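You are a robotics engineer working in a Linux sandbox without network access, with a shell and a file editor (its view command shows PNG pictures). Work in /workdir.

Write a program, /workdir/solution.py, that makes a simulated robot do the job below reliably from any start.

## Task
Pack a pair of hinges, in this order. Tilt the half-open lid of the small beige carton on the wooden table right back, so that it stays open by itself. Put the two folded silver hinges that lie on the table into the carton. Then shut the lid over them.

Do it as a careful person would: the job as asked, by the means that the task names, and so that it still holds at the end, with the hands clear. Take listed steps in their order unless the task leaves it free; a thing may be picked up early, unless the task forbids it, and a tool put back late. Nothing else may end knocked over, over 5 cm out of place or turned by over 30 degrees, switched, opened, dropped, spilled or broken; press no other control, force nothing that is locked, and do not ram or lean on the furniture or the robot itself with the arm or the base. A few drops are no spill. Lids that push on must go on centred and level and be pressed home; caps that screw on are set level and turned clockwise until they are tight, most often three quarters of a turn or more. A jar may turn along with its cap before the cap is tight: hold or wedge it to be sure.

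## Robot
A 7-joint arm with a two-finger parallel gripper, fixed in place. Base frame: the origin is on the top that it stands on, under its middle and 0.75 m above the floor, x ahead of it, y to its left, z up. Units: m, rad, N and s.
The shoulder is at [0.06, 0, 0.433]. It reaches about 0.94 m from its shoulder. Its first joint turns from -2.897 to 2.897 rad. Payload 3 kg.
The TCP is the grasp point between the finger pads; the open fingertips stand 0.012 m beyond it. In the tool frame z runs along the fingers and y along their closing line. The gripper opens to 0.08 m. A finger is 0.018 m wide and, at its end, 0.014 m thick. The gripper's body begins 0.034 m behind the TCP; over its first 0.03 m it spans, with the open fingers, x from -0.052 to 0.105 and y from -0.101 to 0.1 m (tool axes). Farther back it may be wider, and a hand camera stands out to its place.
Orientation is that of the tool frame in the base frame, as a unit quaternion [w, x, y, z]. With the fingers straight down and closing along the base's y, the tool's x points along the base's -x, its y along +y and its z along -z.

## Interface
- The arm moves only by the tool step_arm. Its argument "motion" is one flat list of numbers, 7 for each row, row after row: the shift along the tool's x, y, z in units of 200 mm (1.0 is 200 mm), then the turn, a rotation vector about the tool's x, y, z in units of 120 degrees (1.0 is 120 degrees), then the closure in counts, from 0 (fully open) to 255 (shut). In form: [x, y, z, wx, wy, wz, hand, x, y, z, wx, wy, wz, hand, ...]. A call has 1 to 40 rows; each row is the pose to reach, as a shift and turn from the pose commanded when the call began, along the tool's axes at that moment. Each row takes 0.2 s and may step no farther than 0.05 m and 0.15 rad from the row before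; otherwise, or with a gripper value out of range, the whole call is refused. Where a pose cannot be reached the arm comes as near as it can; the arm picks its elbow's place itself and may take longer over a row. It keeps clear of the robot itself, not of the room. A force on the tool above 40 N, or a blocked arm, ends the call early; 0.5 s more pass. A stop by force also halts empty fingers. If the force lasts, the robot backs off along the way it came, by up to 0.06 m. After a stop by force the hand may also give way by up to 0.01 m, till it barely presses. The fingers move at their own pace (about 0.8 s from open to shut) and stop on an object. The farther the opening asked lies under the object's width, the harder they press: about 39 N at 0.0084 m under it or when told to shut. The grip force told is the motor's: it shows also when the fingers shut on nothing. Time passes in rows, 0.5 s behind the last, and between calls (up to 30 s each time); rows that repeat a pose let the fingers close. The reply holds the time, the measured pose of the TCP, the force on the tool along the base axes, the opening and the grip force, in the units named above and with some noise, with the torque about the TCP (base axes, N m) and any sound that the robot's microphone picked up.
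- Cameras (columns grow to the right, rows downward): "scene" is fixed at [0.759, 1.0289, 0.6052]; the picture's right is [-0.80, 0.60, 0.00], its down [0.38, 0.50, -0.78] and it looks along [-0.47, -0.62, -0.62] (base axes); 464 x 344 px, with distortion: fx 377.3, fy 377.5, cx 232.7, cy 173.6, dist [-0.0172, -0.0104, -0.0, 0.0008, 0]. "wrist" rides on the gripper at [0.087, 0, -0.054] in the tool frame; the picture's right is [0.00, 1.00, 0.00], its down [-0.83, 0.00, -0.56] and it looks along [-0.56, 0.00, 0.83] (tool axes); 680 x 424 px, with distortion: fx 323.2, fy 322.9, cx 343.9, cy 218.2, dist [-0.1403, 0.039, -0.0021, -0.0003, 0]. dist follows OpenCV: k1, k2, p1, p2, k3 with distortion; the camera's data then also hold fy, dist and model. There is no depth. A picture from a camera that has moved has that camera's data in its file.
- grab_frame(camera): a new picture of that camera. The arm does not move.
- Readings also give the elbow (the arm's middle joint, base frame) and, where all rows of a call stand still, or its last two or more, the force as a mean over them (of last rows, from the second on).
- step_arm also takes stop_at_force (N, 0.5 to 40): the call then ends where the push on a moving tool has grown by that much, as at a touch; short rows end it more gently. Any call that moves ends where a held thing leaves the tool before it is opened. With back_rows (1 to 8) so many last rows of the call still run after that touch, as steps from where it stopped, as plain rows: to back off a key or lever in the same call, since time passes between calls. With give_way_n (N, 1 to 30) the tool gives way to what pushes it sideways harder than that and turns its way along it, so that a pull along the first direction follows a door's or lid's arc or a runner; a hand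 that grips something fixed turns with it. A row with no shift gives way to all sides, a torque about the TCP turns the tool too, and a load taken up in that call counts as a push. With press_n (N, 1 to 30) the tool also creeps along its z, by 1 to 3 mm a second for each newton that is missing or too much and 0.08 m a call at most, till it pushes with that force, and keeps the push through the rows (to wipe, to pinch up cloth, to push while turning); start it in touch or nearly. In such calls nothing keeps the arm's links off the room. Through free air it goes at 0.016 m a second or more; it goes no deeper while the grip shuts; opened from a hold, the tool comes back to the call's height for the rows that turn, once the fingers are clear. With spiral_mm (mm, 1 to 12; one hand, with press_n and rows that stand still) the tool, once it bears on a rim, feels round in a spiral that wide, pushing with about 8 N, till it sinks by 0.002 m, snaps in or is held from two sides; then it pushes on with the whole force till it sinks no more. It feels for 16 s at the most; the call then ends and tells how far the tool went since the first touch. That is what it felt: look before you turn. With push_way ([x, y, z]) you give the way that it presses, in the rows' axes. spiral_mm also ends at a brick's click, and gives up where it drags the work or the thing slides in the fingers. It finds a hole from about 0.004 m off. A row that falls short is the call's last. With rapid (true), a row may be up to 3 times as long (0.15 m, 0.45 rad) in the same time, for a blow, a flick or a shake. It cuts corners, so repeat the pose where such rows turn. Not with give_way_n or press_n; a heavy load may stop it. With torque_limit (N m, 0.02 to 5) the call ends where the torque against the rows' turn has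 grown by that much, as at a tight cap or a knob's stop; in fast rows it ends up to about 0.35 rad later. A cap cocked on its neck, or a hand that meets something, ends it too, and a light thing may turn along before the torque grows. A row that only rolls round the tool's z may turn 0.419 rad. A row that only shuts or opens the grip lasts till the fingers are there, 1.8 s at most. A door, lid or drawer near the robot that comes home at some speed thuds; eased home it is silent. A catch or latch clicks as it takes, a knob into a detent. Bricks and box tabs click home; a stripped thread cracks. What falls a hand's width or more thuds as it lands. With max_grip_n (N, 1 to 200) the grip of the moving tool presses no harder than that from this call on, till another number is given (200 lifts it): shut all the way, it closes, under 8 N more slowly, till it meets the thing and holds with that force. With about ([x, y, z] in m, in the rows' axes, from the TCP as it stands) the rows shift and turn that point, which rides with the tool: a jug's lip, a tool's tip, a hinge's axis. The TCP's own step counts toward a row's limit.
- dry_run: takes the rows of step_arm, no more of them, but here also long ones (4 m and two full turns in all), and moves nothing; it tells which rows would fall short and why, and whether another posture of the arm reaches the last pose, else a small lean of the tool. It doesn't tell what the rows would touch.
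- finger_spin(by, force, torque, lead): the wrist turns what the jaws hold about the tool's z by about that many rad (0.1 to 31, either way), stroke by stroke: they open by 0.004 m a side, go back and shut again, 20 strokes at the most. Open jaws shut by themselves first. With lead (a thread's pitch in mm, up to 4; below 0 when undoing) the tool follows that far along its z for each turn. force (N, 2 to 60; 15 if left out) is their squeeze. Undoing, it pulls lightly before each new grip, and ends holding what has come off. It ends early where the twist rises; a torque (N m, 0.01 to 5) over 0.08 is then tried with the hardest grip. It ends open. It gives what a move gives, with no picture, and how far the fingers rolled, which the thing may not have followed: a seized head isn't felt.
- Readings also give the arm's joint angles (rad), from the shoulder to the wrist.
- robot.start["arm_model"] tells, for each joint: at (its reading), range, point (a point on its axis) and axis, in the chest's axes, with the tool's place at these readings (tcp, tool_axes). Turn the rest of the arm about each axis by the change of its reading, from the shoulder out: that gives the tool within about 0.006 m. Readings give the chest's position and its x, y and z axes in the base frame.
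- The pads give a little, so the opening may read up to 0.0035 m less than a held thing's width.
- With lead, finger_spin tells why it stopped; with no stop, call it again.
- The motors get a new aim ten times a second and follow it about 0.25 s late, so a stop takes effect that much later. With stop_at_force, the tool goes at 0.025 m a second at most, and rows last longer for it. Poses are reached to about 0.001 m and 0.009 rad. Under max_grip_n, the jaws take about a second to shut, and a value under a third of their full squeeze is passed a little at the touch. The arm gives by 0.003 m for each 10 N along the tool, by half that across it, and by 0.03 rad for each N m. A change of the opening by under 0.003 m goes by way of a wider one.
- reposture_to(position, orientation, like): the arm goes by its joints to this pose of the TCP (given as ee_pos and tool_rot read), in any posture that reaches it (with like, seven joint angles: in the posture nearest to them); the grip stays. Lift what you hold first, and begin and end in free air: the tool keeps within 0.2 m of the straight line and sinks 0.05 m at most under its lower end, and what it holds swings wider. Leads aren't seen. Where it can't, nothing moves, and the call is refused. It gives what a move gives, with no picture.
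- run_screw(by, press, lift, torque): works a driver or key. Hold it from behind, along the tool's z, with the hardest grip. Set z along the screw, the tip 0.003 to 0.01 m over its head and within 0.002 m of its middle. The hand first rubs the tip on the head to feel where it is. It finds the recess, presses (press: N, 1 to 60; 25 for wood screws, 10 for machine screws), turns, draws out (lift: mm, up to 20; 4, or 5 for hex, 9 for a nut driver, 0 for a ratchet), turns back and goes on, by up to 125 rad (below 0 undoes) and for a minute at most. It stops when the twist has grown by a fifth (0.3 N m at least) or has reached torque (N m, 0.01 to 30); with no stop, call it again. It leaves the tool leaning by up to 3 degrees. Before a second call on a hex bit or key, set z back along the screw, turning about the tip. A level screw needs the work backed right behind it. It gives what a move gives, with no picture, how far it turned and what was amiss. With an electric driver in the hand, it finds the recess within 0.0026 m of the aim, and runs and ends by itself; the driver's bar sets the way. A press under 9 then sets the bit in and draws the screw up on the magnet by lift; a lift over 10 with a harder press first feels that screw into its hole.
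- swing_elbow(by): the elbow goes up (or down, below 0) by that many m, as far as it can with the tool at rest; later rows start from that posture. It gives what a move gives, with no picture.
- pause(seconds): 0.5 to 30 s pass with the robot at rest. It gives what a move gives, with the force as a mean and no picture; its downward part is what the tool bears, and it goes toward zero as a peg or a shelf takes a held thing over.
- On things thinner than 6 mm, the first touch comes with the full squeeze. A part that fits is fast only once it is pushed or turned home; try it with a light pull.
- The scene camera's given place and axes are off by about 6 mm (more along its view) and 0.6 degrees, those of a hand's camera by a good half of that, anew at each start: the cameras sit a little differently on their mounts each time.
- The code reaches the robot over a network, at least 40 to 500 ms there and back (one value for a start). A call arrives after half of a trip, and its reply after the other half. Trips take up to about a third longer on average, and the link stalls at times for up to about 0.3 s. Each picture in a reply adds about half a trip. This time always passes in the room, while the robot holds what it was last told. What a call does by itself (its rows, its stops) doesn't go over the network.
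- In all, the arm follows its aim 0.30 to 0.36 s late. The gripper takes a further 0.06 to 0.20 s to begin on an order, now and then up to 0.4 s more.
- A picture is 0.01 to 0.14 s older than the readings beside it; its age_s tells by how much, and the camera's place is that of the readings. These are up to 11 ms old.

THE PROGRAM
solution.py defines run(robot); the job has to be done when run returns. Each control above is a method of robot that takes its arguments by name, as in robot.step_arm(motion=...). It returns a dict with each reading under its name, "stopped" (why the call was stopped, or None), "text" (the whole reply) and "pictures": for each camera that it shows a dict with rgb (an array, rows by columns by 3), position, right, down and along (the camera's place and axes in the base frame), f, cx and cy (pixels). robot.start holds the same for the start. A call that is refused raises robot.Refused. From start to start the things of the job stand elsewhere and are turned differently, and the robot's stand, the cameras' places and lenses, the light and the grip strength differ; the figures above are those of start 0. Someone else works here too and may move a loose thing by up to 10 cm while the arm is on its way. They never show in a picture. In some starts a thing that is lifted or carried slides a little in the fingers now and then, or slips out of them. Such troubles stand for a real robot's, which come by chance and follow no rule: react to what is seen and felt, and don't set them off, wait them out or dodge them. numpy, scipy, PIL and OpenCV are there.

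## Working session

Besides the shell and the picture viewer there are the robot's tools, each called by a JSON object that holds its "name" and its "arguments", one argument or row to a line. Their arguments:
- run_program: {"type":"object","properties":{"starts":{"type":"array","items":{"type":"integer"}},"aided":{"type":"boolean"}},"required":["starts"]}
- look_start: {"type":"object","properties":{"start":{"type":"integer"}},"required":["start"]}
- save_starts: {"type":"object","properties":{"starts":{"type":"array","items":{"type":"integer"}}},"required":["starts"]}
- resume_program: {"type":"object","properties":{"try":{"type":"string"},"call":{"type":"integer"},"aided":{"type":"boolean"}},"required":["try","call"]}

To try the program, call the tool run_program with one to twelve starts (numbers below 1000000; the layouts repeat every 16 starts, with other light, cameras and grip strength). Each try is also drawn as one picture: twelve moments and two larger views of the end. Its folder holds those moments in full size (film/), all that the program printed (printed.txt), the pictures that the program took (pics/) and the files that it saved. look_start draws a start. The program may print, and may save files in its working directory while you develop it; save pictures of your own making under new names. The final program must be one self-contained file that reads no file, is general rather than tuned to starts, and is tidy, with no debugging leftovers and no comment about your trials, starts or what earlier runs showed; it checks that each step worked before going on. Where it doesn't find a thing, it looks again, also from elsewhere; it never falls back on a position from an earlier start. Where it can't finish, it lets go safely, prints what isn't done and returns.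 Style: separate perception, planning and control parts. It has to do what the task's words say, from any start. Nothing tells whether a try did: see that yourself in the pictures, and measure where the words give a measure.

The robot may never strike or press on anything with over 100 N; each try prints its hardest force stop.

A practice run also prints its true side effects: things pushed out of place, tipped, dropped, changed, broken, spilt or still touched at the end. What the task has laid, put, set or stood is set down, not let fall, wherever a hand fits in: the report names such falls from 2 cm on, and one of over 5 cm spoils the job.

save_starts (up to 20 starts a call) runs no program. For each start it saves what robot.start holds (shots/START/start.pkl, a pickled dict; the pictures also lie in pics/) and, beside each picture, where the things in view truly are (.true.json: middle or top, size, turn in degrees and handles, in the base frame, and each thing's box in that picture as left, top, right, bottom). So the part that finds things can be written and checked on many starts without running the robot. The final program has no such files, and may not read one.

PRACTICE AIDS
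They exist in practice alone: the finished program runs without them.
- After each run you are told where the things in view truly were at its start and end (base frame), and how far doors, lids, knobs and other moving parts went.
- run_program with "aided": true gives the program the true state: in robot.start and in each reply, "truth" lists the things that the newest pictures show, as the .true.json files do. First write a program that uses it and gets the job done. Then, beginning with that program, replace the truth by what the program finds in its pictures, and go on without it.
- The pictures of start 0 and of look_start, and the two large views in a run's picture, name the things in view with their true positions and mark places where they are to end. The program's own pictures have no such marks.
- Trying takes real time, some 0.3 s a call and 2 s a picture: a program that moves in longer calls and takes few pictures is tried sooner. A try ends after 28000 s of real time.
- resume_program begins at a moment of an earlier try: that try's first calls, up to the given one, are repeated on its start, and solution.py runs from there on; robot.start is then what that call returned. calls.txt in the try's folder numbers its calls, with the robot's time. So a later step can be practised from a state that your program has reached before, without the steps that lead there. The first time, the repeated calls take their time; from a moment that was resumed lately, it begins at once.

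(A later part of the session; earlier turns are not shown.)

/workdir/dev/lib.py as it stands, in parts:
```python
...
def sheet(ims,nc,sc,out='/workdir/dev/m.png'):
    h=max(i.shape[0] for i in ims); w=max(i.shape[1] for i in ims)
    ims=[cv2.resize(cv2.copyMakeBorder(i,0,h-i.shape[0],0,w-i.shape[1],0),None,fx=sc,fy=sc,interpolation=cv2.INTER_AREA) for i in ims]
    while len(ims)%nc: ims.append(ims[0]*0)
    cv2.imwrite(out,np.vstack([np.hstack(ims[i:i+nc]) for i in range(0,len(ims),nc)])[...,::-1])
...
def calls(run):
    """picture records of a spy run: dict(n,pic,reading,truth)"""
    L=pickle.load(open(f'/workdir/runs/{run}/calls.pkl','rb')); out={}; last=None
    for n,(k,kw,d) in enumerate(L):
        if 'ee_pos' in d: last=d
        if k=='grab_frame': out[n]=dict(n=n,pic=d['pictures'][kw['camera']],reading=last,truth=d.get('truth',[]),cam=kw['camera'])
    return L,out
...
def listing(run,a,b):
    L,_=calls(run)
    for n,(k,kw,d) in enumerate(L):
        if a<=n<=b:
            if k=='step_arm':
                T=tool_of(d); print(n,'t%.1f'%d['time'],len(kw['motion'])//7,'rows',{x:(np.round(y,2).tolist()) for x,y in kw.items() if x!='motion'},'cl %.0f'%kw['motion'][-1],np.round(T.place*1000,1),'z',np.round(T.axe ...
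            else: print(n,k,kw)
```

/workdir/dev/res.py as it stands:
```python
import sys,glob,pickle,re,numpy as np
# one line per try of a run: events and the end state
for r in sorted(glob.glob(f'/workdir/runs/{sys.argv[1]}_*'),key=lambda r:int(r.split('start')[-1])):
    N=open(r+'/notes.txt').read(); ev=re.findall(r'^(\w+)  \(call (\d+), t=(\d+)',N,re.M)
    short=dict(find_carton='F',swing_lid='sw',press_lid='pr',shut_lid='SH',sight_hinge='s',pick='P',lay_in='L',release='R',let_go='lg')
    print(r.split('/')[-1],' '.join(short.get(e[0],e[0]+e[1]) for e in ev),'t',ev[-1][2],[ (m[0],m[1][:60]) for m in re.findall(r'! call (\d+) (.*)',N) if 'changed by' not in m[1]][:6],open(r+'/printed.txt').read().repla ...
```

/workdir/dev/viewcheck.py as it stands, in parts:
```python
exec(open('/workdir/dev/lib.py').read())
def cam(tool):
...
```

{"name": "run_program", "arguments": {
  "starts": [50004,60004,60020,60007,60023,60010,60011,60012,60028,60013,60014,60015]
}}

```text
start 50004: the program ran to its end; ended at 248 s after 99 calls; force stops 0; side effects: none; picture: runs/042_start50004/film.png
truly, at the start (base frame, m): carton lid middle [0.431, 0.347, 0.045], turned to 65.0 degrees (shut 0.0, open 150.0); butt hinge middle [0.506, 0.396, 0.003], turned -115.0 degrees; hinge carton top [0.424, 0.354, 0.001], turned -135.0 degrees; butt hinge middle [0.28, 0.111, 0.003], turned 45.0 degrees; twin electrodes middle [0.561, 0.005, 0.135], slid to -0.0 (shut 0.0, open 0.031); welding shuttle middle [0.507, 0.002, 0.028], slid to 0.0 (shut 0.0, open 0.105); bench welder main switch middle [0.479, -0.149, 0.106], turned to 0.0 degrees (shut 0.0, open 90.0); hinge leaf middle [0.279, 0.11, 0.005], turned to 180.0 degrees (shut 180.0, open 0.0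); hinge carton middle [0.424, 0.354, 0.014], turned -135.0 degrees; bench welder weld button middle [0.474, -0.247, 0.211], slid to -0.0 (shut 0.0, open 0.005); bench welder heat dial middle [0.43, -0.197, 0.106], turned to 0.0 degrees (shut -50.0, open 50.0); hinge leaf middle [0.507, 0.397, 0.005], turned to 180.0 degrees (shut 180.0, open 0.0)
truly, at the end (base frame, m): carton lid middle [0.415, 0.36, 0.027], turned to -0.0 degrees (shut 0.0, open 150.0); hinge carton top [0.417, 0.359, 0.001], turned -135.0 degrees; hinge carton middle [0.417, 0.359, 0.014], turned -135.0 degrees; welding shuttle middle [0.507, 0.002, 0.028], slid to 0.0 (shut 0.0, open 0.105)
truly, parts that move: carton lid turns from 0 (shut) to 150 (open) degrees: 65 at the start, -0 to 150 on the way, -0 at the end; twin electrodes slides from 0 (shut) to 31 (open) mm: -0 at the start, -0 to -0 on the way, -0 at the end; welding shuttle slides from 0 (shut) to 105 (open) mm: 0 at the start, 0 to 0 on the way, 0 at the end; bench welder main switch turns from 0 (shut) to 90 (open) degrees: 0 at the start, 0 to 0 on the way, 0 at the end; hinge leaf turns from 180 (shut) to 0 (open) degrees: 180 at the start, 180 to 180 on the way, 180 at the end; bench welder weld button slides from 0 (shut) to 5 (open) mm: -0 at the start, -0 to -0 on the way, -0 at the end; bench welder heat dial turns from -50 (shut) to 50 (open) degrees: 0 at the start, 0 to 0 on the way, 0 at the end; hinge leaf turns from 180 (shut) to 0 (open) degrees: 180 at the start, 180 to 180 on the way, 180 at the end
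Both hinges are in the carton and its lid is shut.

start 60004: the program ran to its end; ended at 244 s after 105 calls; force stops 0; side effects: none; picture: runs/042_start60004/film.png
truly, at the start (base frame, m): carton lid middle [0.431, 0.347, 0.045], turned to 65.0 degrees (shut 0.0, open 150.0); butt hinge middle [0.506, 0.396, 0.003], turned -115.0 degrees; hinge carton top [0.424, 0.354, 0.001], turned -135.0 degrees; butt hinge middle [0.281, 0.111, 0.003], turned 45.0 degrees; hinge carton middle [0.424, 0.354, 0.014], turned -135.0 degrees; hinge leaf middle [0.507, 0.397, 0.005], turned to 180.0 degrees (shut 180.0, open 0.0); hinge leaf middle [0.279, 0.11, 0.005], turned to 180.0 degrees (shut 180.0, open 0.0); twin electrodes middle [0.561, 0.005, 0.135], slid to -0.0 (shut 0.0, open 0.031); welding shuttle middle [0.507, 0.002, 0.028], slid to 0.0 (shut 0.0, open 0.105)
truly, at the end (base frame, m): carton lid middle [0.418, 0.36, 0.027], turned to -0.0 degrees (shut 0.0, open 150.0); hinge carton top [0.42, 0.359, 0.001], turned -135.0 degrees; hinge carton middle [0.42, 0.359, 0.014], turned -135.0 degrees; welding shuttle middle [0.507, 0.002, 0.028], slid to 0.0 (shut 0.0, open 0.105)
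truly, parts that move: carton lid turns from 0 (shut) to 150 (open) degrees: 65 at the start, -0 to 149.6 on the way, -0 at the end; hinge leaf turns from 180 (shut) to 0 (open) degrees: 180 at the start, 180 to 180 on the way, 180 at the end; hinge leaf turns from 180 (shut) to 0 (open) degrees: 180 at the start, 180 to 180 on the way, 180 at the end; twin electrodes slides from 0 (shut) to 31 (open) mm: -0 at the start, -0 to -0 on the way, -0 at the end; welding shuttle slides from 0 (shut) to 105 (open) mm: 0 at the start, 0 to 0 on the way, 0 at the end; hinge leaf turns from 180 (shut) to 0 (open) degrees: 180 at the start, 180 to 180 on the way, 180 at the end; hinge leaf turns from 180 (shut) to 0 (open) degrees: 180 at the start, 180 to 180 on the way, 180 at the end; hinge leaf turns from 180 (shut) to 0 (open) degrees: 180 at the start, 180 to 180 on the way, 180 at the end
Both hinges are in the carton and its lid is shut.

start 60020: the program ran to its end; ended at 301 s after 128 calls; force stops 0; side effects: none; picture: runs/042_start60020/film.png
truly, at the start (base frame, m): carton lid middle [0.431, 0.347, 0.045], turned to 65.0 degrees (shut 0.0, open 150.0); butt hinge middle [0.506, 0.396, 0.003], turned -115.0 degrees; hinge carton top [0.424, 0.354, 0.001], turned -135.0 degrees; butt hinge middle [0.281, 0.111, 0.003], turned 45.0 degrees; hinge carton middle [0.424, 0.354, 0.014], turned -135.0 degrees; hinge leaf middle [0.507, 0.397, 0.005], turned to 180.0 degrees (shut 180.0, open 0.0); hinge leaf middle [0.279, 0.11, 0.005], turned to 180.0 degrees (shut 180.0, open 0.0)
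truly, at the end (base frame, m): carton lid middle [0.421, 0.359, 0.027], turned to -0.0 degrees (shut 0.0, open 150.0); hinge carton top [0.422, 0.357, 0.001], turned -135.0 degrees; hinge carton middle [0.422, 0.357, 0.014], turned -135.0 degrees; twin electrodes middle [0.561, 0.005, 0.135], slid to -0.0 (shut 0.0, open 0.031); welding shuttle middle [0.507, 0.002, 0.028], slid to 0.0 (shut 0.0, open 0.105)
truly, parts that move: carton lid turns from 0 (shut) to 150 (open) degrees: 65 at the start, -0 to 150 on the way, -0 at the end; hinge leaf turns from 180 (shut) to 0 (open) degrees: 180 at the start, 180 to 180 on the way, 180 at the end; hinge leaf turns from 180 (shut) to 0 (open) degrees: 180 at the start, 180 to 180 on the way, 180 at the end; twin electrodes slides from 0 (shut) to 31 (open) mm: -0 at the start, -0 to -0 on the way, -0 at the end; welding shuttle slides from 0 (shut) to 105 (open) mm: 0 at the start, 0 to 0 on the way, 0 at the end; hinge leaf turns from 180 (shut) to 0 (open) degrees: 180 at the start, 180 to 180 on the way, 180 at the end; hinge leaf turns from 180 (shut) to 0 (open) degrees: 180 at the start, 180 to 180 on the way, 180 at the end; hinge leaf turns from 180 (shut) to 0 (open) degrees: 180 at the start, 180 to 180 on the way, 180 at the end
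Trying again: stopped in row 26: the held thing left the tool; the commanded pose is now the measured one
Both hinges are in the carton and its lid is shut.

start 60007: the program ran to its end; ended at 212 s after 92 calls; force stops 0; side effects: none; picture: runs/042_start60007/film.png
truly, at the start (base frame, m): carton lid middle [0.431, 0.347, 0.045], turned to 65.0 degrees (shut 0.0, open 150.0); butt hinge middle [0.364, 0.392, 0.003], turned 32.0 degrees; hinge carton top [0.424, 0.354, 0.001], turned -135.0 degrees; butt hinge middle [0.191, 0.277, 0.003], turned 35.0 degrees; twin electrodes middle [0.561, 0.005, 0.135], slid to -0.0 (shut 0.0, open 0.031); hinge carton middle [0.424, 0.354, 0.014], turned -135.0 degrees; hinge leaf middle [0.363, 0.392, 0.005], turned to 180.0 degrees (shut 180.0, open 0.0); welding shuttle middle [0.507, 0.002, 0.028], slid to 0.0 (shut 0.0, open 0.105); hinge leaf middle [0.19, 0.276, 0.005], turned to 180.0 degrees (shut 180.0, open 0.0); bench welder main switch middle [0.479, -0.149, 0.106], turned to 0.0 degrees (shut 0.0, open 90.0)
truly, at the end (base frame, m): carton lid middle [0.42, 0.359, 0.027], turned to -0.0 degrees (shut 0.0, open 150.0); hinge carton top [0.422, 0.358, 0.001], turned -135.0 degrees; hinge carton middle [0.422, 0.358, 0.014], turned -135.0 degrees; welding shuttle middle [0.507, 0.002, 0.028], slid to 0.0 (shut 0.0, open 0.105)
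truly, parts that move: carton lid turns from 0 (shut) to 150 (open) degrees: 65 at the start, -0 to 150 on the way, -0 at the end; twin electrodes slides from 0 (shut) to 31 (open) mm: -0 at the start, -0 to -0 on the way, -0 at the end; hinge leaf turns from 180 (shut) to 0 (open) degrees: 180 at the start, 180 to 180 on the way, 180 at the end; welding shuttle slides from 0 (shut) to 105 (open) mm: 0 at the start, 0 to 0 on the way, 0 at the end; hinge leaf turns from 180 (shut) to 0 (open) degrees: 180 at the start, 180 to 180 on the way, 180 at the end; bench welder main switch turns from 0 (shut) to 90 (open) degrees: 0 at the start, 0 to 0 on the way, 0 at the end; hinge leaf turns from 180 (shut) to 0 (open) degrees: 180 at the start, 180 to 180 on the way, 180 at the end; hinge leaf turns from 180 (shut) to 0 (open) degrees: 180 at the start, 180 to 180 on the way, 180 at the end
Both hinges are in the carton and its lid is shut.

start 60023: the program ran to its end; ended at 204 s after 93 calls; force stops 0; side effects: none; picture: runs/042_start60023/film.png
truly, at the start (base frame, m): carton lid middle [0.431, 0.347, 0.045], turned to 65.0 degrees (shut 0.0, open 150.0); butt hinge middle [0.364, 0.392, 0.003], turned 32.0 degrees; hinge carton top [0.424, 0.354, 0.001], turned -135.0 degrees; butt hinge middle [0.191, 0.277, 0.003], turned 35.0 degrees; hinge leaf middle [0.19, 0.276, 0.005], turned to 180.0 degrees (shut 180.0, open 0.0)
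truly, at the end (base frame, m): carton lid middle [0.421, 0.357, 0.027], turned to -0.0 degrees (shut 0.0, open 150.0); hinge carton top [0.422, 0.355, 0.001], turned -135.0 degrees; hinge carton middle [0.422, 0.355, 0.014], turned -135.0 degrees; twin electrodes middle [0.561, 0.005, 0.135], slid to -0.0 (shut 0.0, open 0.031); welding shuttle middle [0.507, 0.002, 0.028], slid to 0.0 (shut 0.0, open 0.105)
truly, parts that move: carton lid turns from 0 (shut) to 150 (open) degrees: 65 at the start, -0 to 150 on the way, -0 at the end; hinge leaf turns from 180 (shut) to 0 (open) degrees: 180 at the start, 180 to 180 on the way, 180 at the end; twin electrodes slides from 0 (shut) to 31 (open) mm: -0 at the start, -0 to -0 on the way, -0 at the end; hinge leaf turns from 180 (shut) to 0 (open) degrees: 180 at the start, 180 to 180 on the way, 180 at the end; hinge leaf turns from 180 (shut) to 0 (open) degrees: 180 at the start, 180 to 180 on the way, 180 at the end; welding shuttle slides from 0 (shut) to 105 (open) mm: 0 at the start, 0 to 0 on the way, 0 at the end; hinge leaf turns from 180 (shut) to 0 (open) degrees: 180 at the start, 180 to 180 on the way, 180 at the end; hinge leaf turns from 180 (shut) to 0 (open) degrees: 180 at the start, 180 to 180 on the way, 180 at the end
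Both hinges are in the carton and its lid is shut.

start 60010: the program ran to its end; ended at 218 s after 92 calls; force stops 0; side effects: none; picture: runs/042_start60010/film.png
truly, at the start (base frame, m): carton lid middle [0.395, 0.312, 0.045], turned to 65.0 degrees (shut 0.0, open 150.0); butt hinge middle [0.3, 0.428, 0.003], turned -57.0 degrees; hinge carton top [0.389, 0.318, 0.001], turned -135.0 degrees; butt hinge middle [0.28, 0.264, 0.003], turned 37.0 degrees; twin electrodes middle [0.525, -0.03, 0.135], slid to -0.0 (shut 0.0, open 0.031); welding shuttle middle [0.472, -0.033, 0.028], slid to 0.0 (shut 0.0, open 0.105); bench welder main switch middle [0.443, -0.184, 0.106], turned to 0.0 degrees (shut 0.0, open 90.0); bench welder weld button middle [0.438, -0.283, 0.211], slid to -0.0 (shut 0.0, open 0.005); bench welder heat dial middle [0.395, -0.232, 0.106], turned to 0.0 degrees (shut -50.0, open 50.0); bench welder counter reset button middle [0.348, -0.282, 0.107], slid to -0.0 (shut 0.0, open 0.003); hinge carton middle [0.389, 0.318, 0.014], turned -135.0 degrees; steel flap blank middle [0.283, -0.177, 0.001], turned -114.0 degrees
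truly, at the end (base frame, m): carton lid middle [0.385, 0.323, 0.027], turned to -0.0 degrees (shut 0.0, open 150.0); hinge carton top [0.387, 0.322, 0.001], turned -135.0 degrees; hinge carton middle [0.387, 0.322, 0.014], turned -135.0 degrees; twin electrodes middle [0.525, -0.03, 0.135], slid to -0.0 (shut 0.0, open 0.031); welding shuttle middle [0.472, -0.033, 0.028], slid to 0.0 (shut 0.0, open 0.105)
truly, parts that move: carton lid turns from 0 (shut) to 150 (open) degrees: 65 at the start, -0 to 150 on the way, -0 at the end; twin electrodes slides from 0 (shut) to 31 (open) mm: -0 at the start, -0 to -0 on the way, -0 at the end; welding shuttle slides from 0 (shut) to 105 (open) mm: 0 at the start, 0 to 0 on the way, 0 at the end; bench welder main switch turns from 0 (shut) to 90 (open) degrees: 0 at the start, 0 to 0 on the way, 0 at the end; bench welder weld button slides from 0 (shut) to 5 (open) mm: -0 at the start, -0 to -0 on the way, -0 at the end; bench welder heat dial turns from -50 (shut) to 50 (open) degrees: 0 at the start, 0 to 0 on the way, 0 at the end; bench welder counter reset button slides from 0 (shut) to 3 (open) mm: -0 at the start, -0 to -0 on the way, -0 at the end; hinge leaf turns from 180 (shut) to 0 (open) degrees: 180 at the start, 180 to 180 on the way, 180 at the end
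Both hinges are in the carton and its lid is shut.

start 60011: the program ran to its end; ended at 240 s after 96 calls; force stops 0; side effects: none; picture: runs/042_start60011/film.png
truly, at the start (base frame, m): carton lid middle [0.431, 0.347, 0.045], turned to 65.0 degrees (shut 0.0, open 150.0); butt hinge middle [0.657, 0.472, 0.003], turned -47.0 degrees; hinge carton top [0.424, 0.354, 0.001], turned -135.0 degrees; butt hinge middle [0.371, 0.418, 0.003], turned 177.0 degrees; hinge leaf middle [0.373, 0.417, 0.005], turned to 180.0 degrees (shut 180.0, open 0.0)
truly, at the end (base frame, m): carton lid middle [0.418, 0.361, 0.027], turned to -0.0 degrees (shut 0.0, open 150.0); hinge carton top [0.419, 0.36, 0.001], turned -136.0 degrees; hinge carton middle [0.419, 0.36, 0.014], turned -136.0 degrees; twin electrodes middle [0.561, 0.005, 0.135], slid to -0.0 (shut 0.0, open 0.031); welding shuttle middle [0.507, 0.002, 0.028], slid to 0.0 (shut 0.0, open 0.105)
truly, parts that move: carton lid turns from 0 (shut) to 150 (open) degrees: 65 at the start, -0 to 150 on the way, -0 at the end; hinge leaf turns from 180 (shut) to 0 (open) degrees: 180 at the start, 180 to 180 on the way, 180 at the end; hinge leaf turns from 180 (shut) to 0 (open) degrees: 180 at the start, 180 to 180 on the way, 180 at the end; hinge leaf turns from 180 (shut) to 0 (open) degrees: 180 at the start, 180 to 180 on the way, 180 at the end; twin electrodes slides from 0 (shut) to 31 (open) mm: -0 at the start, -0 to -0 on the way, -0 at the end; welding shuttle slides from 0 (shut) to 105 (open) mm: 0 at the start, 0 to 0 on the way, 0 at the end; hinge leaf turns from 180 (shut) to 0 (open) degrees: 179.9 at the start, 179.9 to 179.9 on the way, 179.9 at the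 end; hinge leaf turns from 180 (shut) to 0 (open) degrees: 179.9 at the start, 179.9 to 179.9 on the way, 179.9 at the end
Both hinges are in the carton and its lid is shut.

start 60012: the program ran to its end; ended at 213 s after 91 calls; force stops 0; side effects: none; picture: runs/042_start60012/film.png
truly, at the start (base frame, m): carton lid middle [0.55, -0.059, 0.045], turned to 65.0 degrees (shut 0.0, open 150.0); butt hinge middle [0.742, -0.139, 0.003], turned 163.0 degrees; hinge carton top [0.55, -0.05, 0.001], turned 180.0 degrees; butt hinge middle [0.3, 0.01, 0.003], turned 134.0 degrees; twin electrodes middle [0.4, -0.393, 0.135], slid to -0.0 (shut 0.0, open 0.031); welding shuttle middle [0.36, -0.357, 0.028], slid to 0.0 (shut 0.0, open 0.105); hinge carton middle [0.55, -0.05, 0.014], turned 180.0 degrees; hinge leaf middle [0.744, -0.14, 0.005], turned to 180.0 degrees (shut 180.0, open 0.0); bench welder main switch middle [0.233, -0.444, 0.106], turned to 0.0 degrees (shut 0.0, open 90.0); hinge leaf middle [0.301, 0.009, 0.005], turned to 180.0 degrees (shut 180.0, open 0.0); bench welder heat dial middle [0.165, -0.444, 0.106], turned to 0.0 degrees (shut -50.0, open 50.0)
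truly, at the end (base frame, m): carton lid middle [0.551, -0.039, 0.027], turned to -0.0 degrees (shut 0.0, open 150.0); hinge carton top [0.551, -0.041, 0.001], turned -179.0 degrees; hinge carton middle [0.551, -0.041, 0.014], turned -179.0 degrees; welding shuttle middle [0.36, -0.357, 0.028], slid to 0.0 (shut 0.0, open 0.105)
truly, parts that move: carton lid turns from 0 (shut) to 150 (open) degrees: 65 at the start, -0 to 150 on the way, -0 at the end; twin electrodes slides from 0 (shut) to 31 (open) mm: -0 at the start, -0 to -0 on the way, -0 at the end; welding shuttle slides from 0 (shut) to 105 (open) mm: 0 at the start, 0 to 0 on the way, 0 at the end; hinge leaf turns from 180 (shut) to 0 (open) degrees: 180 at the start, 180 to 180 on the way, 180 at the end; bench welder main switch turns from 0 (shut) to 90 (open) degrees: 0 at the start, 0 to 0 on the way, 0 at the end; hinge leaf turns from 180 (shut) to 0 (open) degrees: 180 at the start, 180 to 180 on the way, 180 at the end; bench welder heat dial turns from -50 (shut) to 50 (open) degrees: 0 at the start, 0 to 0 on the way, 0 at the end; hinge leaf turns from 180 (shut) to 0 (open) degrees: 180 at the start, 180 to 180 on the way, 180 at the end
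Both hinges are in the carton and its lid is shut.

start 60028: the program ran to its end; ended at 211 s after 78 calls; force stops 0; side effects: none; picture: runs/042_start60028/film.png
truly, at the start (base frame, m): carton lid middle [0.55, -0.059, 0.045], turned to 65.0 degrees (shut 0.0, open 150.0); butt hinge middle [0.742, -0.14, 0.003], turned 163.0 degrees; hinge carton top [0.55, -0.05, 0.001], turned 180.0 degrees; butt hinge middle [0.3, 0.01, 0.003], turned 134.0 degrees; hinge carton middle [0.55, -0.05, 0.014], turned 180.0 degrees; hinge leaf middle [0.301, 0.009, 0.005], turned to 180.0 degrees (shut 180.0, open 0.0)
truly, at the end (base frame, m): carton lid middle [0.551, -0.048, 0.027], turned to -0.0 degrees (shut 0.0, open 150.0); butt hinge middle [0.742, -0.14, 0.003], turned 163.0 degrees; hinge carton top [0.551, -0.05, 0.001], turned -180.0 degrees; butt hinge middle [0.3, 0.01, 0.003], turned 134.0 degrees; hinge carton middle [0.551, -0.05, 0.014], turned -180.0 degrees; hinge leaf middle [0.743, -0.14, 0.005], turned to 180.0 degrees (shut 180.0, open 0.0); hinge leaf middle [0.301, 0.009, 0.005], turned to 180.0 degrees (shut 180.0, open 0.0); twin electrodes middle [0.4, -0.393, 0.135], slid to -0.0 (shut 0.0, open 0.031); welding shuttle middle [0.36, -0.357, 0.028], slid to 0.0 (shut 0.0, open 0.105)
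truly, parts that move: carton lid turns from 0 (shut) to 150 (open) degrees: 65 at the start, -0 to 65 on the way, -0 at the end; hinge leaf turns from 180 (shut) to 0 (open) degrees: 180 at the start, 180 to 180 on the way, 180 at the end; twin electrodes slides from 0 (shut) to 31 (open) mm: -0 at the start, -0 to -0 on the way, -0 at the end; hinge leaf turns from 180 (shut) to 0 (open) degrees: 180 at the start, 180 to 180 on the way, 180 at the end; hinge leaf turns from 180 (shut) to 0 (open) degrees: 180 at the start, 180 to 180 on the way, 180 at the end; welding shuttle slides from 0 (shut) to 105 (open) mm: 0 at the start, 0 to 0 on the way, 0 at the end
Trying again: the arm fell short
Stopped: the carton was lost from sight.
Not done: open the lid, put both hinges in, shut the lid.

start 60013: the program ran to its end; ended at 242 s after 97 calls; force stops 0; side effects: none; picture: runs/042_start60013/film.png
truly, at the start (base frame, m): carton lid middle [0.431, 0.347, 0.045], turned to 65.0 degrees (shut 0.0, open 150.0); butt hinge middle [0.602, 0.493, 0.003], turned -2.0 degrees; hinge carton top [0.424, 0.354, 0.001], turned -135.0 degrees; butt hinge middle [0.375, 0.407, 0.003], turned 109.0 degrees; hinge leaf middle [0.376, 0.406, 0.005], turned to 180.0 degrees (shut 180.0, open 0.0); hinge carton middle [0.424, 0.354, 0.014], turned -135.0 degrees; hinge leaf middle [0.6, 0.493, 0.005], turned to 180.0 degrees (shut 180.0, open 0.0)
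truly, at the end (base frame, m): carton lid middle [0.421, 0.359, 0.027], turned to -0.0 degrees (shut 0.0, open 150.0); hinge carton top [0.422, 0.357, 0.001], turned -135.0 degrees; hinge carton middle [0.422, 0.357, 0.014], turned -135.0 degrees; twin electrodes middle [0.561, 0.005, 0.135], slid to -0.0 (shut 0.0, open 0.031); welding shuttle middle [0.507, 0.002, 0.028], slid to 0.0 (shut 0.0, open 0.105)
truly, parts that move: carton lid turns from 0 (shut) to 150 (open) degrees: 65 at the start, -0 to 149.9 on the way, -0 at the end; hinge leaf turns from 180 (shut) to 0 (open) degrees: 180 at the start, 180 to 180 on the way, 180 at the end; hinge leaf turns from 180 (shut) to 0 (open) degrees: 180 at the start, 180 to 180 on the way, 180 at the end; twin electrodes slides from 0 (shut) to 31 (open) mm: -0 at the start, -0 to -0 on the way, -0 at the end; welding shuttle slides from 0 (shut) to 105 (open) mm: 0 at the start, 0 to 0 on the way, 0 at the end; hinge leaf turns from 180 (shut) to 0 (open) degrees: 180 at the start, 180 to 180 on the way, 180 at the end; hinge leaf turns from 180 (shut) to 0 (open) degrees: 179.9 at the start, 179.9 to 179.9 on the way, 179.9 at the end; hinge leaf turns from 180 (shut) to 0 (open) degrees: 180 at the start, 180 to 180 on the way, 180 at the end
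Both hinges are in the carton and its lid is shut.

start 60014: the program ran to its end; ended at 218 s after 97 calls; force stops 0; side effects: none; picture: runs/042_start60014/film.png
truly, at the start (base frame, m): carton lid middle [0.395, 0.312, 0.045], turned to 65.0 degrees (shut 0.0, open 150.0); butt hinge middle [0.474, 0.501, 0.003], turned 9.0 degrees; hinge carton top [0.389, 0.318, 0.001], turned -135.0 degrees; butt hinge middle [0.335, 0.179, 0.003], turned -145.0 degrees; hinge carton middle [0.389, 0.318, 0.014], turned -135.0 degrees; hinge leaf middle [0.472, 0.501, 0.005], turned to 180.0 degrees (shut 180.0, open 0.0); hinge leaf middle [0.336, 0.18, 0.005], turned to 180.0 degrees (shut 180.0, open 0.0)
truly, at the end (base frame, m): carton lid middle [0.383, 0.324, 0.027], turned to -0.0 degrees (shut 0.0, open 150.0); hinge carton top [0.385, 0.323, 0.001], turned -135.0 degrees; hinge carton middle [0.385, 0.323, 0.014], turned -135.0 degrees; twin electrodes middle [0.525, -0.03, 0.135], slid to -0.0 (shut 0.0, open 0.031); welding shuttle middle [0.472, -0.033, 0.028], slid to 0.0 (shut 0.0, open 0.105)
truly, parts that move: carton lid turns from 0 (shut) to 150 (open) degrees: 65 at the start, -0 to 150 on the way, -0 at the end; hinge leaf turns from 180 (shut) to 0 (open) degrees: 180 at the start, 180 to 180 on the way, 180 at the end; hinge leaf turns from 180 (shut) to 0 (open) degrees: 180 at the start, 180 to 180 on the way, 180 at the end; twin electrodes slides from 0 (shut) to 31 (open) mm: -0 at the start, -0 to -0 on the way, -0 at the end; welding shuttle slides from 0 (shut) to 105 (open) mm: 0 at the start, 0 to 0 on the way, 0 at the end; hinge leaf turns from 180 (shut) to 0 (open) degrees: 180 at the start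, 180 to 180 on the way, 180 at the end; hinge leaf turns from 180 (shut) to 0 (open) degrees: 179.5 at the start, 179.5 to 179.5 on the way, 179.5 at the end; hinge leaf turns from 180 (shut) to 0 (open) degrees: 179.5 at the start, 179.5 to 179.5 on the way, 179.5 at the end
Both hinges are in the carton and its lid is shut.

start 60015: the program ran to its end; ended at 207 s after 95 calls; force stops 0; side effects: none; picture: runs/042_start60015/film.png
truly, at the start (base frame, m): carton lid middle [0.55, -0.059, 0.045], turned to 65.0 degrees (shut 0.0, open 150.0); butt hinge middle [0.809, 0.026, 0.003], turned 161.0 degrees; hinge carton top [0.55, -0.05, 0.001], turned 180.0 degrees; butt hinge middle [0.272, -0.017, 0.003], turned 76.0 degrees; hinge carton middle [0.55, -0.05, 0.014], turned 180.0 degrees; hinge leaf middle [0.272, -0.019, 0.005], turned to 180.0 degrees (shut 180.0, open 0.0); hinge leaf middle [0.81, 0.025, 0.005], turned to 180.0 degrees (shut 180.0, open 0.0)
truly, at the end (base frame, m): carton lid middle [0.55, -0.042, 0.027], turned to -0.0 degrees (shut 0.0, open 150.0); hinge carton top [0.55, -0.044, 0.001], turned 180.0 degrees; hinge carton middle [0.55, -0.044, 0.014], turned 180.0 degrees; twin electrodes middle [0.4, -0.393, 0.135], slid to -0.0 (shut 0.0, open 0.031); welding shuttle middle [0.36, -0.357, 0.028], slid to 0.0 (shut 0.0, open 0.105)
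truly, parts that move: carton lid turns from 0 (shut) to 150 (open) degrees: 65 at the start, -0 to 150 on the way, -0 at the end; hinge leaf turns from 180 (shut) to 0 (open) degrees: 180 at the start, 180 to 180 on the way, 180 at the end; hinge leaf turns from 180 (shut) to 0 (open) degrees: 180 at the start, 180 to 180 on the way, 180 at the end; twin electrodes slides from 0 (shut) to 31 (open) mm: -0 at the start, -0 to -0 on the way, -0 at the end; welding shuttle slides from 0 (shut) to 105 (open) mm: 0 at the start, 0 to 0 on the way, 0 at the end; hinge leaf turns from 180 (shut) to 0 (open) degrees: 180 at the start, 180 to 180 on the way, 180 at the end; hinge leaf turns from 180 (shut) to 0 (open) degrees: 180 at the start, 180 to 180 on the way, 180 at the end; hinge leaf turns from 180 (shut) to 0 (open) degrees: 180 at the start, 180 to 180 on the way, 180 at the end
Both hinges are in the carton and its lid is shut.
```

```bash
cd /workdir; python dev/res.py 042 | cut -c1-260; cut -c1-170 runs/042_start60028/notes.txt | head -60; cat > dev/t.py <<'EOF'
exec(open('/workdir/dev/lib.py').read())
L,P=calls('042_start60028')
listing('042_start60028',12,34)
ims=[]
for n in sorted(P):
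    if n<=48:
        im=cv2.resize(P[n]['pic']['rgb'],(425,265),interpolation=cv2.INTER_AREA); cv2.putText(im,str(n),(4,24),0,0.9,(0,255,0),2); ims.append(im)
sheet(ims,4,1,out='/workdir/dev/m1.png')
EOF
python dev/t.py
```

```text
042_start50004 F sw pr s P L R s P L R SH SH lg t 241 [] OK 
042_start60004 F sw sw pr s P L R s P L R SH SH lg t 238 [] OK 
042_start60007 F sw pr s P L R s P L R SH SH lg t 204 [('39', 'reposture_to [1.082, 0.016, 0.195, 2.794, -0.569, 0.693, -0.')] OK 
042_start60010 F sw pr s P L R s P L R SH SH lg t 212 [('38', 'reposture_to [1.522, 0.072, -0.497, 2.737, -0.665, 0.63, -0.')] OK 
042_start60011 F sw pr s P L R s P L R SH SH lg t 230 [] OK 
042_start60012 F sw pr s P L R s P L R SH SH lg t 209 [] OK 
042_start60013 F sw pr s P L R s P L R SH SH lg t 234 [] OK 
042_start60014 F sw pr s P L R s P L R SH SH lg t 214 [] OK 
042_start60015 F sw pr s P L R s P L R SH SH lg t 200 [] OK 
042_start60020 F sw pr s P L R s P L lg s fold79 s P L R SH SH lg t 294 [('69', 'stopped in row 26: the held thing left the tool; the command')] Trying again: stopped in row 26: the held thing left the tool; the commanded pose is now the measured one OK 
042_start60023 F sw pr s P L R s P L R SH SH lg t 198 [] OK 
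042_start60028 F F sw lg F F F lg t 204 [('56', 'reposture_to [-0.906, 0.065, 0.307, 1.974, 0.653, 1.553, 0.9'), ('67', 'reposture_to [0.7, 0.075, -0.305, 1.962, -0.649, 1.546, -0.9')] Trying again: the arm fell short Stopped: the carton was lost from sight. N
find_carton  (call 0, t=0)
    carton_on_table C(0.5555,-0.0459,0.3,lid 62.2)
    hinges_on_table [H(0.3021,0.0147,43.7) H(0.7537,-0.1353,73.0)]
    mount_error [0. 0. 0. 0. 0. 0. 0.]
find_carton  (call 11, t=26)
    carton_on_table C(0.5455,-0.0569,0.0,lid 57.6)
    hinges_on_table [H(0.2912,0.0018,43.6) H(0.7434,-0.1474,73.9)]
    carton_in C(0.5492,-0.0493,180.5,lid 53.4)
swing_lid  (call 25, t=69)
    carton_in C(0.5436,-0.0497,180.2,lid 67.9)
let_go  (call 37, t=100)
    carton_in None
find_carton  (call 43, t=112)
    carton_on_table C(0.5463,-0.0568,180.1,lid 31.9)
    hinges_on_table [H(0.2913,0.0026,44.2) H(0.7427,-0.1485,73.9)]
find_carton  (call 53, t=140)
      ! call 56 reposture_to [-0.906, 0.065, 0.307, 1.974, 0.653, 1.553, 0.915] []
    carton_on_table C(0.5566,-0.0459,180.7,lid 63.5)
    hinges_on_table [H(0.3016,0.0147,44.0) H(0.7529,-0.1358,73.4)]
find_carton  (call 64, t=172)
      ! call 67 reposture_to [0.7, 0.075, -0.305, 1.962, -0.649, 1.546, -0.915] []
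    carton_on_table C(0.5461,-0.0570,180.2,lid 27.7)
    hinges_on_table [H(0.2920,0.0033,44.2) H(0.7427,-0.1486,74.1)]
let_go  (call 75, t=204)
12 t39.9 19 rows {} cl 0 [565.5  79.3 458.7] z [-0.07 -0.71 -0.7 ] F [0.0, 0.3, -0.4] w 0.0799 0.1 
13 grab_frame {'camera': 'wrist'}
14 t43.6 10 rows {} cl 0 [ 539.5 -163.   460. ] z [-0.02 -0.25 -0.97] F [-0.2, 0.0, 0.3] w 0.0799 0.1 
15 grab_frame {'camera': 'wrist'}
16 t49.7 12 rows {} cl 0 [ 539.7 -104.2  162.7] z [-0. -0. -1.] F [0.1, 0.2, -0.2] w 0.0799 0.0 
17 grab_frame {'camera': 'wrist'}
18 t54.6 17 rows {} cl 0 [542.1 -57.2 135.5] z [-0.2   0.03 -0.98] F [0.2, -0.6, 0.3] w 0.0799 0.2 
19 grab_frame {'camera': 'wrist'}
20 t59.4 17 rows {} cl 0 [547.8 -42.9 133.7] z [ 0.01  0.1  -1.  ] F [0.7, -0.6, -0.2] w 0.0799 0.0 
21 grab_frame {'camera': 'wrist'}
22 t64.5 9 rows {} cl 194 [537.8 -20.2 140.6] z [ 0.  0. -1.] F [0.7, -0.6, 0.2] w 0.0191 0.1 
23 grab_frame {'camera': 'wrist'}
24 t69.4 17 rows {} cl 194 [530.8 -55.3 141.2] z [ 0. -0. -1.] F [0.2, -0.7, -1.3] w 0.0191 0.0 
25 grab_frame {'camera': 'wrist'}
26 t73.4 9 rows {} cl 194 [549.7 -73.2  77.9] z [-0.01  0.6  -0.8 ] F [-0.7, 0.7, -0.1] w 0.0191 0.1 
27 grab_frame {'camera': 'wrist'}
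28 t78.0 4 rows {} cl 194 [542.7 -56.1  72.3] z [ 0.    0.37 -0.93] F [0.4, 0.0, 0.1] w 0.0191 0.0 
29 t79.3 2 rows {} cl 194 [543.8 -54.6  71.2] z [-0.    0.38 -0.93] F [0.2, 0.9, -0.5] w 0.0191 0.1 
30 t80.7 2 rows {} cl 194 [544.4 -54.7  72.5] z [ 0.    0.37 -0.93] F [0.2, -0.9, -0.2] w 0.0191 0.1 
31 t83.0 7 rows {'stop_at_force': 5} cl 194 [542.6 -42.3  48.2] z [-0.01  0.38 -0.93] F [1.0, -0.9, 1.5] w 0.0191 0.0 
32 t84.4 2 rows {} cl 194 [544.1 -40.6  48.4] z [-0.    0.38 -0.93] F [-0.2, 0.0, -0.4] w 0.0191 0.1 
33 t85.7 2 rows {} cl 194 [543.9 -41.8  48.4] z [-0.    0.38 -0.93] F [0.6, -0.1, 0.1] w 0.0191 0.1 
34 t88.5 6 rows {'max_grip_n': 15} cl 255 [543.6 -41.7  48.3] z [ 0.01  0.37 -0.93] F [-0.1, -0.5, 0.6] w 0.0007 0.1 
```

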